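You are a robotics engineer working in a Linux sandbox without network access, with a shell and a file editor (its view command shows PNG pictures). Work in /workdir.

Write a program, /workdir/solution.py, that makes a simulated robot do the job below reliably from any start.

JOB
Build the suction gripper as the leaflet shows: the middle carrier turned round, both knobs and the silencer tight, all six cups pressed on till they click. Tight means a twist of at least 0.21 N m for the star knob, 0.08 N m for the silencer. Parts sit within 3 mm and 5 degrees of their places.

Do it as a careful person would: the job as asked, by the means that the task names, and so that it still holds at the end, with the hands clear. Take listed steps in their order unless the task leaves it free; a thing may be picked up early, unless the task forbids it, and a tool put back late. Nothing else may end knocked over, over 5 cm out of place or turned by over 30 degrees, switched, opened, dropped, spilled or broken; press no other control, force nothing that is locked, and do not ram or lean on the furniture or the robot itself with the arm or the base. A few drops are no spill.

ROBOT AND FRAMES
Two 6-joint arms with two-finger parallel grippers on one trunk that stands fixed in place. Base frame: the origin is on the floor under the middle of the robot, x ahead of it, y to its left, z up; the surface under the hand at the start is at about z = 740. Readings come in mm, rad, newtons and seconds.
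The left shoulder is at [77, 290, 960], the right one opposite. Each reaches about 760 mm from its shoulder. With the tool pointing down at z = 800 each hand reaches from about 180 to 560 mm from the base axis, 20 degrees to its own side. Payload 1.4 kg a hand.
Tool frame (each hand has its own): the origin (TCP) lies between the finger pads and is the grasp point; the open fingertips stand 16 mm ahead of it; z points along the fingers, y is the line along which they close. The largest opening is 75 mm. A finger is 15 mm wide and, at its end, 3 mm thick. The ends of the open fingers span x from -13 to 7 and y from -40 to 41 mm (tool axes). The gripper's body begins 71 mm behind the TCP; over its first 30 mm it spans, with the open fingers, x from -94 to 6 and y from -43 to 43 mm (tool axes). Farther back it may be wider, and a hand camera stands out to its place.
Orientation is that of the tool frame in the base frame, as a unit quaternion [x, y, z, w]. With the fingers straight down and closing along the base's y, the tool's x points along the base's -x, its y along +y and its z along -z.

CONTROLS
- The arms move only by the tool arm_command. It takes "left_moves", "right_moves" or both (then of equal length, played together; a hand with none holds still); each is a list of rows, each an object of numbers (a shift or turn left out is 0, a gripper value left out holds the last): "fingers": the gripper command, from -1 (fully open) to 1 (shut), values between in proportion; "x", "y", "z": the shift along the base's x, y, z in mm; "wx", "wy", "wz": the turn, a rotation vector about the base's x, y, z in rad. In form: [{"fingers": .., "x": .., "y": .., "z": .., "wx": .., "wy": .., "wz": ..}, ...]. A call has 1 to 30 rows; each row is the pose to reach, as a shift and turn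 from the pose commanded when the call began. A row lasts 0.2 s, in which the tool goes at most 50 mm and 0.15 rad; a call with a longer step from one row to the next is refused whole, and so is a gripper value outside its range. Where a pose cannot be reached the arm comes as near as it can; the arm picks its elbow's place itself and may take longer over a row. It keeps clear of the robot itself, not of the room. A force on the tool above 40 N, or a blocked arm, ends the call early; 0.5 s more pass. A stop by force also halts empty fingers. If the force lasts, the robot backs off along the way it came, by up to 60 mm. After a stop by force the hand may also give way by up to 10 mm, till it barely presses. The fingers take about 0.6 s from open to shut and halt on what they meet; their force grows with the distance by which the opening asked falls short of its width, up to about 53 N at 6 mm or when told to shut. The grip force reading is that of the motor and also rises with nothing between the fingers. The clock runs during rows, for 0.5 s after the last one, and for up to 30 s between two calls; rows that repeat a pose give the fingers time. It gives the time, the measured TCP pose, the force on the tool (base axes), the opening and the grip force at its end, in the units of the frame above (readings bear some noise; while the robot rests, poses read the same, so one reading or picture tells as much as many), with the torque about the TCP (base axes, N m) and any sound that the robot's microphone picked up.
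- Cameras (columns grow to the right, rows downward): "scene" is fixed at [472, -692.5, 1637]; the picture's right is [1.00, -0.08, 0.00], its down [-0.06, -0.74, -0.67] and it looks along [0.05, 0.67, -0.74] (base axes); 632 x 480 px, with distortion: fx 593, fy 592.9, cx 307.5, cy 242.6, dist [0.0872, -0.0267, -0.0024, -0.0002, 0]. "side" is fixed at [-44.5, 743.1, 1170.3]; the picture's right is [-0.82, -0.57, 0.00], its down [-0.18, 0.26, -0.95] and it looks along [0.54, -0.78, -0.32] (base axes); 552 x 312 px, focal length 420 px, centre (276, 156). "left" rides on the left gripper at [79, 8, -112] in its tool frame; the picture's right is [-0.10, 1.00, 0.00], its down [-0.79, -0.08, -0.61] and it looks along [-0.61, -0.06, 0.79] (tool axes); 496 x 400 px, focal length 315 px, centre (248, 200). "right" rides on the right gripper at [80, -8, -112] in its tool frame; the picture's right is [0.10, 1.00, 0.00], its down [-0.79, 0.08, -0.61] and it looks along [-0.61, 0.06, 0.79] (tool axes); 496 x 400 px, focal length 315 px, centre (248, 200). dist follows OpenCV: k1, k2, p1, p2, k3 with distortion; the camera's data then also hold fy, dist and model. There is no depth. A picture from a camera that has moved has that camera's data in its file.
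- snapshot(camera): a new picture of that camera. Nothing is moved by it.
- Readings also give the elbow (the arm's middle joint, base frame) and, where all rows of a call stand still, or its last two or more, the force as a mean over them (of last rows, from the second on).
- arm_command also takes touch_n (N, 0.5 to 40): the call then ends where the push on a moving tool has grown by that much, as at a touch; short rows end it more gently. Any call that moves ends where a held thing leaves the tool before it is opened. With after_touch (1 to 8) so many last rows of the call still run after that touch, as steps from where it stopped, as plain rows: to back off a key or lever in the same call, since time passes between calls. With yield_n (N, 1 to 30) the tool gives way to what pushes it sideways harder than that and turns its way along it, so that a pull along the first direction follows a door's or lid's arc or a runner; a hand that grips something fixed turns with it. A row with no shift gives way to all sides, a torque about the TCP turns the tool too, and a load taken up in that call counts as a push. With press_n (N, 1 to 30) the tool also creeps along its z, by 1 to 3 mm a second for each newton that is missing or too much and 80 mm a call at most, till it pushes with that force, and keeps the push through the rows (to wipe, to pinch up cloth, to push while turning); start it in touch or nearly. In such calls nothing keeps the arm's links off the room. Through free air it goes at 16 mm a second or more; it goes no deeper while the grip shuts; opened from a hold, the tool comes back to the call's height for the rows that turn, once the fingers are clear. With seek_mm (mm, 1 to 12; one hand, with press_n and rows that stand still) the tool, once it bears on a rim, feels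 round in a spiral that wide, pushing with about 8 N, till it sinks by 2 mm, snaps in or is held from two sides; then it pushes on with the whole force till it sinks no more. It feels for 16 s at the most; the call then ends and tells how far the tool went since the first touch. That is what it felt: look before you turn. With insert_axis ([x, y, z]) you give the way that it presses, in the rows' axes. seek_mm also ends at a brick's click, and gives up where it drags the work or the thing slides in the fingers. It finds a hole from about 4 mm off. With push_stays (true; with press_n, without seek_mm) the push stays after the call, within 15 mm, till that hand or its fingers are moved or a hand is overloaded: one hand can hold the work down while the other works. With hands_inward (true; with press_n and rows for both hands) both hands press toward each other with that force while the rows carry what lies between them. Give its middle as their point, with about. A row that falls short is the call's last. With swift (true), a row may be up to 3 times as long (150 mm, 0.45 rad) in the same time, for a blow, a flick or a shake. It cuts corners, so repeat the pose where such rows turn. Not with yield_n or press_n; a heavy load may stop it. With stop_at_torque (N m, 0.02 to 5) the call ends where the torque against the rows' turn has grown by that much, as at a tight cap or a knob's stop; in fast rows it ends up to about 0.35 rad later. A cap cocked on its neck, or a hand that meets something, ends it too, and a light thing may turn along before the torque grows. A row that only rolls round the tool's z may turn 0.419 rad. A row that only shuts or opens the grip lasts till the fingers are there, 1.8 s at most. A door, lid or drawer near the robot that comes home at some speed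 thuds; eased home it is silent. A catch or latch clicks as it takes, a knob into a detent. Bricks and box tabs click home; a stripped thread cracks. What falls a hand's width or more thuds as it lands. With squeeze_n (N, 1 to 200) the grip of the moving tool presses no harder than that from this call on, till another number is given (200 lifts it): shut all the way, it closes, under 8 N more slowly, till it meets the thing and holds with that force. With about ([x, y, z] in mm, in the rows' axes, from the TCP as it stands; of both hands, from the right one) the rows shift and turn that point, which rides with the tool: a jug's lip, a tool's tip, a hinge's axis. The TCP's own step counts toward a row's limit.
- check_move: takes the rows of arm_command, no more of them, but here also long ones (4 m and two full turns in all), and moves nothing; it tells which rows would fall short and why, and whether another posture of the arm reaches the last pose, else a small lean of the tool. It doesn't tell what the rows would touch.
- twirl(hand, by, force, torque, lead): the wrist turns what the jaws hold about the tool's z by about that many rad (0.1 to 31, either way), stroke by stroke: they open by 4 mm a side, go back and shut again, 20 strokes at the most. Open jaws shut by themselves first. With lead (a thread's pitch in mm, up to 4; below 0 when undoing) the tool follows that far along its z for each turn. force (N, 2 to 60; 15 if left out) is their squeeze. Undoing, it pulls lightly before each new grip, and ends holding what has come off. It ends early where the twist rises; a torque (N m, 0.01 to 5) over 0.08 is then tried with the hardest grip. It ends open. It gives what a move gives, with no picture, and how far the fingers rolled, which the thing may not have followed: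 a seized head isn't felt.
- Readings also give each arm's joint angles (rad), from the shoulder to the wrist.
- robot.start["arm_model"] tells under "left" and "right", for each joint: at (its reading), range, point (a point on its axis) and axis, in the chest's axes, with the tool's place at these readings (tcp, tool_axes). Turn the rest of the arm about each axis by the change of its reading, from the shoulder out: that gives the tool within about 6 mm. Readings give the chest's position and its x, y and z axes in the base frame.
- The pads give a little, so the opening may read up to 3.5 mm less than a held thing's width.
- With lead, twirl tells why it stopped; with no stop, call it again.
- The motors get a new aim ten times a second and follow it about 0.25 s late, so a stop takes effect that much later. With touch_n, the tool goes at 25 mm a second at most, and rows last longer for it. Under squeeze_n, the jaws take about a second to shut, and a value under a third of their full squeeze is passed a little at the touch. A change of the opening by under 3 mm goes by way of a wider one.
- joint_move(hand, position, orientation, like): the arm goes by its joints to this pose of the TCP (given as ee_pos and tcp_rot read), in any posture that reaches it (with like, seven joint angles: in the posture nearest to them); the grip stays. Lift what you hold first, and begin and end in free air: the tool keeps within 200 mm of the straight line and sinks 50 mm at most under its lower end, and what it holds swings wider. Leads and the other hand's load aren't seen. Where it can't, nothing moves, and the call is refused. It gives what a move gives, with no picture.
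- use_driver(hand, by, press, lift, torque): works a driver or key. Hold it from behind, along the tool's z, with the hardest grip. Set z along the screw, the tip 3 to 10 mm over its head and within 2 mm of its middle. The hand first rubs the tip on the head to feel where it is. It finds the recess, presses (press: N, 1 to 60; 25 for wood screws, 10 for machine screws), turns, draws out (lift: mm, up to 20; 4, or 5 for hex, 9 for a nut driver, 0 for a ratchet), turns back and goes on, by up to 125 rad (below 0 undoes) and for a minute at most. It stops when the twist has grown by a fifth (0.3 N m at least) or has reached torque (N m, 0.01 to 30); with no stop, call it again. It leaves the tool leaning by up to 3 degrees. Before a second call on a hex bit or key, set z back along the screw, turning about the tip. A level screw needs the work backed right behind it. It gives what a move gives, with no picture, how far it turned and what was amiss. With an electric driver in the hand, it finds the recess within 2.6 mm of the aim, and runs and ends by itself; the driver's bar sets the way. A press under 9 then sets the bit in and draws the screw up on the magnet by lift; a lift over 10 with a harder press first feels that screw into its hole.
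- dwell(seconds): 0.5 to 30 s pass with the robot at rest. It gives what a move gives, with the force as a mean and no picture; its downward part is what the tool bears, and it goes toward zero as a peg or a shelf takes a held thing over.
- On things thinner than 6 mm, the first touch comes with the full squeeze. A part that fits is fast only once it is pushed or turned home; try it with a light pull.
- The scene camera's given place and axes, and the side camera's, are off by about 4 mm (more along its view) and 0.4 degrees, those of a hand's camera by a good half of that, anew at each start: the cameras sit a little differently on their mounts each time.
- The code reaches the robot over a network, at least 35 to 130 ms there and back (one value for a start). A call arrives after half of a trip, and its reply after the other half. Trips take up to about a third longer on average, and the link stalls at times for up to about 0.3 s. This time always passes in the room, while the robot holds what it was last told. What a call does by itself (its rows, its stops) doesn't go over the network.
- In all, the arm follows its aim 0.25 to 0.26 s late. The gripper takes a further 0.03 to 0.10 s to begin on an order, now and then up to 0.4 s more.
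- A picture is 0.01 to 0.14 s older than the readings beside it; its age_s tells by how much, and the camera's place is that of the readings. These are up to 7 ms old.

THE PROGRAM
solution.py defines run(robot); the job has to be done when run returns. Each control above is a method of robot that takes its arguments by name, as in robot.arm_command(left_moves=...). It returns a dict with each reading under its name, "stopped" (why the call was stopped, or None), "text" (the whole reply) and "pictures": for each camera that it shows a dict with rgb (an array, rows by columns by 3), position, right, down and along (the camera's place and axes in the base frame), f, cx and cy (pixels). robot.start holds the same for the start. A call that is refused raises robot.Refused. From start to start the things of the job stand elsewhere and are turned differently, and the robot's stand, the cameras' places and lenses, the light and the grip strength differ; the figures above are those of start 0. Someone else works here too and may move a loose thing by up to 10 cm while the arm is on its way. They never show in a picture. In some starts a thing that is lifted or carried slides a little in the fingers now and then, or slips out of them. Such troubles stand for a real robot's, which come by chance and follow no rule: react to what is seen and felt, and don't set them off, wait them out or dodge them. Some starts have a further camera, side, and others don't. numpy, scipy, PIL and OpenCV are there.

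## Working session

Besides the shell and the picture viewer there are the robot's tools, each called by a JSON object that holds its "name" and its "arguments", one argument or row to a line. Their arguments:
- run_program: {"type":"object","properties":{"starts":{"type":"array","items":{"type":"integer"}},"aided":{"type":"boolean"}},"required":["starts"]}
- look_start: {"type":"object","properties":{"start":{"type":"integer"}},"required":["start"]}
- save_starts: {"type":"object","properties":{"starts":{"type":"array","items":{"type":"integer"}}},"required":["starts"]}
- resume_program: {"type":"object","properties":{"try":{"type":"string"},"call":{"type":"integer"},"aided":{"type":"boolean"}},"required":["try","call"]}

Start 0 reads:
clock: 0.0
left_ee_pos: [313.8, 115.4, 1002.9]
left_tcp_rot: [0.003, 1.0, -0.013, 0.01]
left_ft_force: [-0.1, -0.1, -0.4]
left_ft_torque: [0.0, 0.02, 0.01]
left_gripper_width: 75.2
left_finger_force: 0.1
left_joint angles: [0.55, 0.281, 0.0, 1.41, 1.422, 1.559, 0.545]
left_elbow: [136.9, 252.1, 1215.6]
right_ee_pos: [247.0, -481.5, 998.5]
right_tcp_rot: [0.005, 1.0, -0.009, -0.003]
right_ft_force: [0.7, 0.4, -0.1]
right_ft_torque: [0.01, -0.03, 0.01]
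right_gripper_width: 75.1
right_finger_force: 0.1
right_joint angles: [-0.658, 0.079, 0.0, 1.67, 1.386, 1.588, -0.648]
right_elbow: [93.3, -325.9, 1222.7]
chest position: [-0.2, -0.1, 959.9]
chest axes: [[1.0, -0.0004, 0.0], [0.0004, 1.0, 0.0], [0.0, 0.0, 1.0]]
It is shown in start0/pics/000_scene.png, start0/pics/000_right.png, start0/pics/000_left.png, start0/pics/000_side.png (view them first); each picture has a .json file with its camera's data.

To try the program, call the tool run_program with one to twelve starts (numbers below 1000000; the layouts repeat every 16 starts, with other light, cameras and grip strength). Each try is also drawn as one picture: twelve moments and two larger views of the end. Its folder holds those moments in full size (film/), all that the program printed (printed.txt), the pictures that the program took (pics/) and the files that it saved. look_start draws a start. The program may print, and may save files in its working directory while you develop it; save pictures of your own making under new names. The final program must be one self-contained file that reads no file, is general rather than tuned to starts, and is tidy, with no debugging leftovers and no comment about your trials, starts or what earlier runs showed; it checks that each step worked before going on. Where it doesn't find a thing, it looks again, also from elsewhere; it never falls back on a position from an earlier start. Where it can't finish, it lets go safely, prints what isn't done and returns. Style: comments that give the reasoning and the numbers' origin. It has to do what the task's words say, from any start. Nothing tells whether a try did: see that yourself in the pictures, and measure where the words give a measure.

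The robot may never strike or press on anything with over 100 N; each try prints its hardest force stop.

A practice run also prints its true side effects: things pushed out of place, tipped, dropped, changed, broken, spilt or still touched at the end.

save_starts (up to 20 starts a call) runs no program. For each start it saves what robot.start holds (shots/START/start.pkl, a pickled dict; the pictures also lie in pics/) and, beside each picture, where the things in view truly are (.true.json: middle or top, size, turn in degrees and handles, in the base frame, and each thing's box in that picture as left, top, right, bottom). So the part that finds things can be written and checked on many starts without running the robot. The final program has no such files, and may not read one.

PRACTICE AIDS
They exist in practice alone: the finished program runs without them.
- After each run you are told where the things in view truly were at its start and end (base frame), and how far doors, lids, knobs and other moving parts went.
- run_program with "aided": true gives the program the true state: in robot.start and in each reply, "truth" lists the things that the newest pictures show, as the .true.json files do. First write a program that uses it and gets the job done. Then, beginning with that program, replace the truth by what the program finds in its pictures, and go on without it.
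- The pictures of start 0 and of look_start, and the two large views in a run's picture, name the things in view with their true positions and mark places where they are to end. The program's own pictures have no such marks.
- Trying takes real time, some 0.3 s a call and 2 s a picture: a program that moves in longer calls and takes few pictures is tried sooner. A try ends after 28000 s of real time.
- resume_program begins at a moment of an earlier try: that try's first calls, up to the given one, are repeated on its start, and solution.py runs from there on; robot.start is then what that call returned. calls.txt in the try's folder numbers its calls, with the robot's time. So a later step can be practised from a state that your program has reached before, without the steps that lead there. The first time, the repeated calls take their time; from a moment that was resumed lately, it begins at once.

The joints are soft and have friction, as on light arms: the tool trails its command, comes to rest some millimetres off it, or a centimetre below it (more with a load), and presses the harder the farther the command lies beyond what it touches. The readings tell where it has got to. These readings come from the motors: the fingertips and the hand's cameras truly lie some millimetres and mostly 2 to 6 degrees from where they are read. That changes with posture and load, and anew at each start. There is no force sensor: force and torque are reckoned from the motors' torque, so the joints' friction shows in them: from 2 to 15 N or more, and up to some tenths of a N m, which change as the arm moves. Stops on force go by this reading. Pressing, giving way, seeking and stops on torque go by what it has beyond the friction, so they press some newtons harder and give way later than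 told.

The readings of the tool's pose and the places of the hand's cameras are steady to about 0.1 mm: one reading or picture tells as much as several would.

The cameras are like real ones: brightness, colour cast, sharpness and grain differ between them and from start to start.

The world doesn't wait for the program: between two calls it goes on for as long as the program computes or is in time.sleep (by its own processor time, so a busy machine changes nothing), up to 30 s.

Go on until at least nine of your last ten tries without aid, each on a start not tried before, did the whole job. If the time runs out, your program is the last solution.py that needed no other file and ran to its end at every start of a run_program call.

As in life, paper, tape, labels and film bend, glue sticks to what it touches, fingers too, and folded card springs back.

```bash
cd /workdir; ls -laR . | head -60; cat start0/pics/*.json | head -200; nproc; free -g; python3 -V; pip list 2>/dev/null
```

```text
.:
total 16
drwxr-xr-x  4 agent agent 4096 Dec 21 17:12 .
drwxr-xr-x 22 root  root  4096 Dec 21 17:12 ..
drwxr-xr-x  2 agent agent 4096 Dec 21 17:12 pics
drwxr-xr-x  3 agent agent 4096 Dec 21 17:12 start0

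./pics:
total 8
drwxr-xr-x 2 agent agent 4096 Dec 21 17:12 .
drwxr-xr-x 4 agent agent 4096 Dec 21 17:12 ..

./start0:
total 12
drwxr-xr-x 3 agent agent 4096 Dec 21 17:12 .
drwxr-xr-x 4 agent agent 4096 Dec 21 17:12 ..
drwxr-xr-x 2 agent agent 4096 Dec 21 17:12 pics

./start0/pics:
total 1200
drwxr-xr-x 2 agent agent   4096 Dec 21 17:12 .
drwxr-xr-x 3 agent agent   4096 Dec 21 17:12 ..
-rw-r--r-- 1 agent agent    198 Jan  1  1970 000_left.json
-rw-r--r-- 1 agent agent 251858 Jan  1  1970 000_left.png
-rw-r--r-- 1 agent agent    197 Jan  1  1970 000_right.json
-rw-r--r-- 1 agent agent 235226 Jan  1  1970 000_right.png
-rw-r--r-- 1 agent agent    277 Jan  1  1970 000_scene.json
-rw-r--r-- 1 agent agent 439707 Jan  1  1970 000_scene.png
-rw-r--r-- 1 agent agent    196 Jan  1  1970 000_side.json
-rw-r--r-- 1 agent agent 267434 Jan  1  1970 000_side.png
{"position": [232.0, 126.1, 1112.4], "right": [0.1009, 0.9946, -0.0236], "down": [0.7759, -0.0639, 0.6276], "along": [0.6228, -0.0816, -0.7782], "f": 315.0, "cx": 248.0, "cy": 200.0, "age_s": 0.034}{"position": [168.1, -486.7, 1110.9], "right": [-0.0897, 0.9959, -0.0167], "down": [0.7912, 0.0814, 0.6062], "along": [0.605, 0.0411, -0.7952], "f": 315.0, "cx": 248.0, "cy": 200.0, "age_s": 0.017}{"position": [472.0, -692.5, 1637.0], "right": [0.9969, -0.0787, 0.0], "down": [-0.0582, -0.7378, -0.6726], "along": [0.0529, 0.6705, -0.7401], "f": 593.0, "cx": 307.5, "cy": 242.6, "fy": 592.9, "dist": [0.0872, -0.0267, -0.0024, -0.0002, 0], "model": "radial", "age_s": 0.031}{"position": [-44.5, 743.1, 1170.3], "right": [-0.8246, -0.5657, 0.0], "down": [-0.1791, 0.261, -0.9486], "along": [0.5367, -0.7822, -0.3165], "f": 419.6, "cx": 276.0, "cy": 156.0, "age_s": 0.029}2
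               total        used        free      shared  buff/cache   available
Mem:               3           0           3           0           0           3
Swap:              0           0           0
Python 3.13.15
```

View /workdir/start0/pics/000_scene.png

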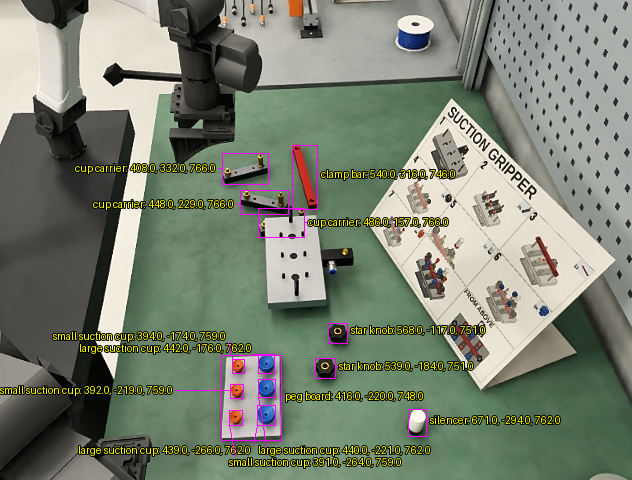

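View /workdir/start0/pics/000_right.png

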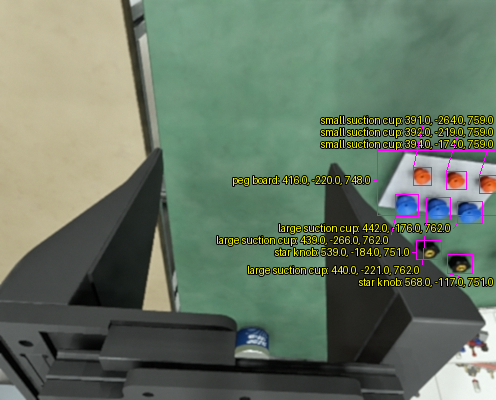

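View /workdir/start0/pics/000_left.png

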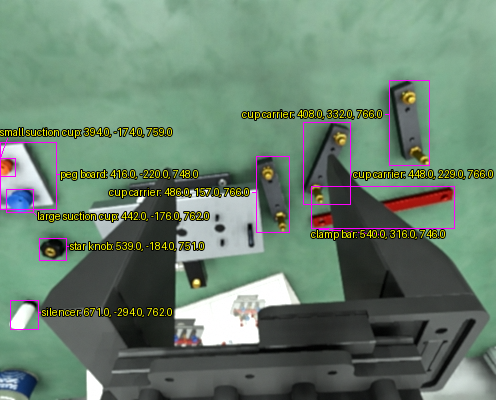

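View /workdir/start0/pics/000_side.png

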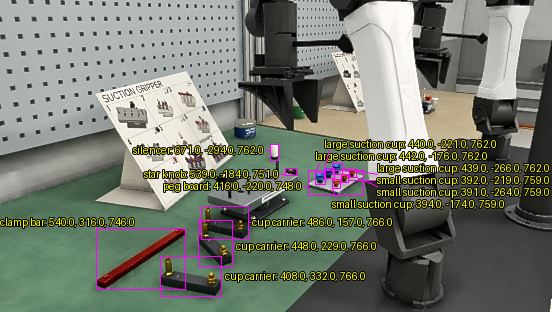

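{"name": "save_starts", "arguments": {
  "starts": [0,1,2,3,4,5,6,7,8,9,10,11,12,13,14,15]
}}

```text
shots/0: start.pkl, pics/000_scene.true.json, pics/000_right.true.json, pics/000_left.true.json, pics/000_side.true.json
shots/1: start.pkl, pics/000_scene.true.json, pics/000_right.true.json, pics/000_left.true.json, pics/000_side.true.json
shots/2: start.pkl, pics/000_scene.true.json, pics/000_right.true.json, pics/000_left.true.json, pics/000_side.true.json
shots/3: start.pkl, pics/000_scene.true.json, pics/000_right.true.json, pics/000_left.true.json, pics/000_side.true.json
shots/4: start.pkl, pics/000_scene.true.json, pics/000_right.true.json, pics/000_left.true.json, pics/000_side.true.json
shots/5: start.pkl, pics/000_scene.true.json, pics/000_right.true.json, pics/000_left.true.json, pics/000_side.true.json
shots/6: start.pkl, pics/000_scene.true.json, pics/000_right.true.json, pics/000_left.true.json, pics/000_side.true.json
shots/7: start.pkl, pics/000_scene.true.json, pics/000_right.true.json, pics/000_left.true.json, pics/000_side.true.json
shots/8: start.pkl, pics/000_scene.true.json, pics/000_right.true.json, pics/000_left.true.json, pics/000_side.true.json
shots/9: start.pkl, pics/000_scene.true.json, pics/000_right.true.json, pics/000_left.true.json, pics/000_side.true.json
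shots/10: start.pkl, pics/000_scene.true.json, pics/000_right.true.json, pics/000_left.true.json, pics/000_side.true.json
shots/11: start.pkl, pics/000_scene.true.json, pics/000_right.true.json, pics/000_left.true.json, pics/000_side.true.json
shots/12: start.pkl, pics/000_scene.true.json, pics/000_right.true.json, pics/000_left.true.json, pics/000_side.true.json
shots/13: start.pkl, pics/000_scene.true.json, pics/000_right.true.json, pics/000_left.true.json, pics/000_side.true.json
shots/14: start.pkl, pics/000_scene.true.json, pics/000_right.true.json, pics/000_left.true.json, pics/000_side.true.json
shots/15: start.pkl, pics/000_scene.true.json, pics/000_right.true.json, pics/000_left.true.json, pics/000_side.true.json
```

```bash
cd /workdir; ls -R shots/0; cat shots/0/pics/000_scene.true.json; echo; python3 -c "
import pickle,numpy as np
s=pickle.load(open('shots/0/start.pkl','rb'))
for k,v in s.items():
    if k=='pictures':
        for c,p in v.items(): print(c,{a:(b if a!='rgb' else b.shape) for a,b in p.items()})
    else: print(k,':',v)
"; python3 -c "import cv2,scipy,numpy,PIL;print(cv2.__version__,scipy.__version__,numpy.__version__,PIL.__version__)"; python3 -c "import matplotlib"
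```

```text
shots/0:
pics
start.pkl

shots/0/pics:
000_left.json
000_left.png
000_left.true.json
000_right.json
000_right.png
000_right.true.json
000_scene.json
000_scene.png
000_scene.true.json
000_side.json
000_side.png
000_side.true.json
{"time_s": 0.0, "things": [{"name": "cup carrier", "centre": [486.0, 157.0, 766.0], "size": [100.0, 22.0, 51.0], "yaw": 10.0, "tilt": 0, "foot_top_z": [740.0, 791.0], "box": [258, 208, 304, 237]}, {"name": "cup carrier", "centre": [448.0, 229.0, 766.0], "size": [100.0, 22.0, 51.0], "yaw": -22.0, "tilt": 0, "foot_top_z": [740.0, 791.0], "box": [240, 190, 288, 214]}, {"name": "cup carrier", "centre": [408.0, 332.0, 766.0], "size": [100.0, 22.0, 51.0], "yaw": 17.0, "tilt": 0, "foot_top_z": [740.0, 791.0], "box": [222, 153, 268, 184]}, {"name": "clamp bar", "centre": [540.0, 316.0, 746.0], "size": [206.0, 18.0, 12.0], "yaw": -83.0, "tilt": 0, "foot_top_z": [740.0, 752.0], "box": [292, 145, 317, 209]}, {"name": "large suction cup", "centre": [442.0, -176.0, 762.0], "size": [27.0, 27.0, 24.0], "yaw": -92.0, "tilt": 0, "foot_top_z": [750.0, 774.0], "box": [258, 354, 274, 373]}, {"name": "small suction cup", "centre": [394.0, -174.0, 759.0], "size": [19.0, 19.0, 19.0], "yaw": -92.0, "tilt": 0, "foot_top_z": [750.0, 769.0], "box": [232, 359, 244, 373]}, {"name": "large suction cup", "centre": [440.0, -221.0, 762.0], "size": [27.0, 27.0, 24.0], "yaw": -92.0, "tilt": 0, "foot_top_z": [750.0, 774.0], "box": [258, 379, 275, 397]}, {"name": "small suction cup", "centre": [392.0, -219.0, 759.0], "size": [19.0, 19.0, 19.0], "yaw": -92.0, "tilt": 0, "foot_top_z": [750.0, 769.0], "box": [230, 384, 243, 398]}, {"name": "large suction cup", "centre": [439.0, -266.0, 762.0], "size": [27.0, 27.0, 24.0], "yaw": -92.0, "tilt": 0, "foot_top_z": [750.0, 774.0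], "box": [257, 405, 275, 425]}, {"name": "small suction cup", "centre": [391.0, -264.0, 759.0], "size": [19.0, 19.0, 19.0], "yaw": -92.0, "tilt": 0, "foot_top_z": [750.0, 769.0], "box": [229, 410, 242, 425]}, {"name": "star knob", "centre": [539.0, -184.0, 751.0], "size": [29.0, 34.0, 22.0], "yaw": -99.0, "tilt": 0, "foot_top_z": [740.0, 762.0], "box": [315, 358, 335, 378]}, {"name": "star knob", "centre": [568.0, -117.0, 751.0], "size": [29.0, 34.0, 22.0], "yaw": -106.0, "tilt": 0, "foot_top_z": [740.0, 762.0], "box": [328, 323, 347, 343]}, {"name": "silencer", "centre": [671.0, -294.0, 762.0], "size": [23.0, 23.0, 45.0], "yaw": -81.0, "tilt": 0, "foot_top_z": [740.0, 785.0], "box": [408, 409, 426, 436]}, {"name": "peg board", "centre": [416.0, -220.0, 748.0], "size": [144.0, 92.0, 16.0], "yaw": -92.0, "tilt": 0, "foot_top_z": [740.0, 756.0], "box": [221, 355, 281, 440]}]}
stopped : None
text : clock: 0.0
left_ee_pos: [313.8, 115.4, 1002.9]
left_tcp_rot: [0.003, 1.0, -0.013, 0.01]
left_ft_force: [-0.1, -0.1, -0.4]
left_ft_torque: [0.0, 0.02, 0.01]
left_gripper_width: 75.2
left_finger_force: 0.1
left_joint angles: [0.55, 0.281, 0.0, 1.41, 1.422, 1.559, 0.545]
left_elbow: [136.9, 252.1, 1215.6]
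right_ee_pos: [247.0, -481.5, 998.5]
right_tcp_rot: [0.005, 1.0, -0.009, -0.003]
right_ft_force: [0.7, 0.4, -0.1]
right_ft_torque: [0.01, -0.03, 0.01]
right_gripper_width: 75.1
right_finger_force: 0.1
right_joint angles: [-0.658, 0.079, 0.0, 1.67, 1.386, 1.588, -0.648]
right_elbow: [93.3, -325.9, 1222.7]
chest position: [-0.2, -0.1, 959.9]
chest axes: [[1.0, -0.0004, 0.0], [0.0004, 1.0, 0.0], [0.0, 0.0, 1.0]]
clock : 0.0
left_ee_pos : [313.8, 115.4, 1002.9]
left_tcp_rot : [0.003, 1.0, -0.013, 0.01]
left_ft_force : [-0.1, -0.1, -0.4]
left_ft_torque : [0.0, 0.02, 0.01]
left_gripper_width : 75.2
left_finger_force : 0.1
left_joint angles : [0.55, 0.281, 0.0, 1.41, 1.422, 1.559, 0.545]
left_elbow : [136.9, 252.1, 1215.6]
right_ee_pos : [247.0, -481.5, 998.5]
right_tcp_rot : [0.005, 1.0, -0.009, -0.003]
right_ft_force : [0.7, 0.4, -0.1]
right_ft_torque : [0.01, -0.03, 0.01]
right_gripper_width : 75.1
right_finger_force : 0.1
right_joint angles : [-0.658, 0.079, 0.0, 1.67, 1.386, 1.588, -0.648]
right_elbow : [93.3, -325.9, 1222.7]
chest position : [-0.2, -0.1, 959.9]
chest axes : [[1.0, -0.0004, 0.0], [0.0004, 1.0, 0.0], [0.0, 0.0, 1.0]]
scene {'position': array([ 472. , -692.5, 1637. ]), 'right': array([ 0.9969, -0.0787,  0.    ]), 'down': array([-0.0582, -0.7378, -0.6726]), 'along': array([ 0.0529,  0.6705, -0.7401]), 'f': 593.0, 'cx': 307.5, 'cy': 242.6, 'fy': 592.9, 'dist': array([ 0.0872, -0.0267, -0.0024, -0.0002,  0.    ]), 'model': 'radial', 'age_s': 0.031, 'rgb': (480, 632, 3)}
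right {'position': array([ 168.1, -486.7, 1110.9]), 'right': array([-0.0897,  0.9959, -0.0167]), 'down': array([0.7912, 0.0814, 0.6062]), 'along': array([ 0.605 ,  0.0411, -0.7952]), 'f': 315.0, 'cx': 248.0, 'cy': 200.0, 'age_s': 0.017, 'rgb': (400, 496, 3)}
left {'position': array([ 232. ,  126.1, 1112.4]), 'right': array([ 0.1009,  0.9946, -0.0236]), 'down': array([ 0.7759, -0.0639,  0.6276]), 'along': array([ 0.6228, -0.0816, -0.7782]), 'f': 315.0, 'cx': 248.0, 'cy': 200.0, 'age_s': 0.034, 'rgb': (400, 496, 3)}
side {'position': array([ -44.5,  743.1, 1170.3]), 'right': array([-0.8246, -0.5657,  0.    ]), 'down': array([-0.1791,  0.261 , -0.9486]), 'along': array([ 0.5367, -0.7822, -0.3165]), 'f': 419.6, 'cx': 276.0, 'cy': 156.0, 'age_s': 0.029, 'rgb': (312, 552, 3)}
arm_model : {'left': {'at': [0.54908, 0.2803, 0.0, 1.41023, 1.42209, 1.55858, 0.54437], 'range': [[-2.58309, 3.01942], [-1.53589, 2.05949], [0.0, 0.0], [0.03491, 3.05433], [-1.53589, 1.53589], [0.03491, 3.10669], [-2.05949, 2.05949]], 'point': [[60.0, 300.0, -40.9], [77.0, 289.5, 0.0], [77.0, 289.5, 0.0], [139.3, 251.4, 253.7], [352.9, 120.7, 284.0], [388.5, 99.0, 211.2], [355.4, 118.7, 174.8]], 'axis': [[0.0, 0.0, -1.0], [0.5219, 0.853, 0.0], [0.0, 0.0, 0.0], [0.5219, 0.853, 0.0], [0.5219, 0.853, 0.0], [0.8527, -0.5217, 0.029], [-0.0184, 0.0255, 0.9995]], 'slides': [False, False, False, False, False, False, False], 'tcp': [313.9, 115.6, 43.0], 'tool_axes': [[-0.9998, 0.0046, -0.0185], [0.0051, 0.9997, -0.0254], [0.0184, -0.0255, -0.9995]]}, 'right': {'at': [-0.65712, 0.07854, 0.0, 1.67098, 1.38509, 1.58755, -0.64804], 'range': [[-2.58309, 3.01942], [-1.53589, 2.05949], [0.0, 0.0], [0.03491, 3.05433], [-1.53589, 1.53589], [0.03491, 3.10669], [-2.05949, 2.05949]], 'point': [[60.0, -300.0, -40.9], [75.8, -312.2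, 0.0], [75.8, -312.2, 0.0], [92.2, -324.8, 263.2], [291.6, -478.6, 278.7], [323.2, -503.1, 205.0], [291.8, -479.6, 169.4]], 'axis': [[0.0, 0.0, 1.0], [0.6109, 0.7917, 0.0], [0.0, 0.0, 0.0], [0.6109, 0.7917, 0.0], [0.6109, 0.7917, 0.0], [-0.7917, 0.6109, -0.007], [-0.0047, -0.0175, -0.9998]], 'slides': [False, False, False, False, False, False, False], 'tcp': [247.2, -481.5, 38.6], 'tool_axes': [[-0.9999, 0.0092, 0.0045], [0.0092, 0.9998, -0.0176], [-0.0047, -0.0175, -0.9998]]}}
4.12.0 1.16.1 2.3.5 12.3.0Traceback (most recent call last):
  File "<string>", line 1, in <module>
    import matplotlib
ModuleNotFoundError: No module named 'matplotlib'
```

```bash
cd /workdir; mkdir -p v; python3 -c "
import pickle,numpy as np,cv2,json
ims=[]
for i in range(16):
    s=pickle.load(open(f'shots/{i}/start.pkl','rb'))
    im=s['pictures']['scene']['rgb'][:,:,::-1]
    print(i,im.shape,list(s['pictures']),s['pictures']['scene']['position'],s['pictures']['scene']['f'],s['left_ee_pos'],s['right_ee_pos'],s['chest position'], s['pictures']['left']['rgb'].shape,s['pictures']['left']['f'])
    cv2.imwrite(f'v/s{i}.png',im)
    ims.append(cv2.resize(im,(632,480)))
for k in range(4):
    cv2.imwrite(f'v/m{k}.png',np.vstack([np.hstack(ims[4*k:4*k+2]),np.hstack(ims[4*k+2:4*k+4])]))
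s=pickle.load(open(f'shots/0/start.pkl','rb'))
im=s['pictures']['scene']['rgb'][:,:,::-1]
cv2.imwrite('v/a.png',cv2.resize(im[90:400,360:632],None,fx=4,fy=4,interpolation=cv2.INTER_CUBIC))
"
```

```text
0 (480, 632, 3) ['scene', 'right', 'left', 'side'] [ 472.  -692.5 1637. ] 593.0 [313.8, 115.4, 1002.9] [247.0, -481.5, 998.5] [-0.2, -0.1, 959.9] (400, 496, 3) 315.0
1 (480, 632, 3) ['scene', 'right', 'left', 'side'] [ 296.9  235.7 1793.8] 605.6 [255.2, 93.0, 1000.8] [300.7, -144.6, 1001.4] [0.1, 0.1, 960.2] (400, 496, 3) 315.0
2 (480, 632, 3) ['scene', 'right', 'left', 'side'] [ 291.5  232.8 1791.9] 549.5 [302.6, 143.4, 1000.7] [299.3, -146.1, 1001.0] [0.2, -0.2, 960.0] (400, 496, 3) 315.0
3 (480, 632, 3) ['scene', 'right', 'left', 'side'] [ 200.3   70.8 1832.2] 524.8 [260.9, 92.6, 1000.7] [240.4, -485.1, 1000.4] [0.0, -0.1, 960.1] (400, 496, 3) 315.0
4 (480, 632, 3) ['scene', 'right', 'left', 'side'] [   4.   336.6 2070.8] 639.7 [256.8, 90.8, 1001.3] [296.9, -150.5, 1023.1] [0.1, 0.2, 960.0] (400, 496, 3) 315.0
5 (480, 632, 3) ['scene', 'right', 'left', 'side'] [ 458.1 -110.1 1875.3] 467.4 [247.9, 111.6, 1027.1] [250.3, -474.7, 999.3] [-0.1, -0.1, 959.8] (400, 496, 3) 315.0
6 (480, 632, 3) ['scene', 'right', 'left', 'side'] [ 533.8 -290.1 1733.4] 513.7 [265.4, 74.2, 1001.0] [307.8, -142.0, 1005.3] [-0.1, 0.1, 959.9] (400, 496, 3) 315.0
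7 (480, 632, 3) ['scene', 'right', 'left', 'side'] [ 459.9   58.3 1827.6] 517.5 [257.4, 89.8, 1025.5] [302.2, -154.4, 1004.6] [0.0, -0.1, 960.1] (400, 496, 3) 315.0
8 (480, 632, 3) ['scene', 'right', 'left', 'side'] [ 186.9  217.5 1739.8] 516.2 [312.2, 116.9, 1001.3] [305.8, -138.1, 1000.9] [-0.1, -0.1, 960.0] (400, 496, 3) 315.0
9 (480, 632, 3) ['scene', 'right', 'left', 'side'] [ 220.4   56.9 1883.8] 497.6 [306.5, 143.7, 1001.0] [255.4, -475.5, 999.0] [-0.0, -0.1, 960.1] (400, 496, 3) 315.0
10 (480, 632, 3) ['scene', 'right', 'left', 'side'] [ 643.7   57.4 1831.6] 617.3 [267.9, 63.3, 1001.5] [288.1, -169.4, 1000.8] [-0.1, -0.1, 959.9] (400, 496, 3) 315.0
11 (480, 632, 3) ['scene', 'right', 'left', 'side'] [ 689.3 -152.9 1773.5] 562.1 [311.8, 124.2, 1000.8] [291.2, -161.9, 1000.4] [0.0, 0.1, 960.0] (400, 496, 3) 315.0
12 (480, 632, 3) ['scene', 'right', 'left', 'side'] [ 175.  -360.4 2180.8] 639.7 [264.4, 66.8, 1001.4] [248.8, -477.0, 998.8] [-0.1, -0.1, 959.9] (400, 496, 3) 315.0
13 (480, 632, 3) ['scene', 'right', 'left', 'side'] [ 213.2 -112.9 1843.5] 553.6 [258.0, 84.6, 1002.9] [252.1, -478.2, 1003.9] [0.0, -0.1, 960.0] (400, 496, 3) 315.0
14 (480, 632, 3) ['scene', 'right', 'left', 'side'] [ 249.4  218.2 1816.4] 563.9 [275.0, 446.4, 1000.4] [284.2, -175.0, 1000.8] [0.1, 0.0, 960.1] (400, 496, 3) 315.0
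15 (480, 632, 3) ['scene', 'right', 'left', 'side'] [ 244.7  -35.2 1880.1] 523.1 [256.2, 95.5, 1001.2] [247.2, -472.2, 1032.6] [0.1, -0.1, 959.9] (400, 496, 3) 315.0
```

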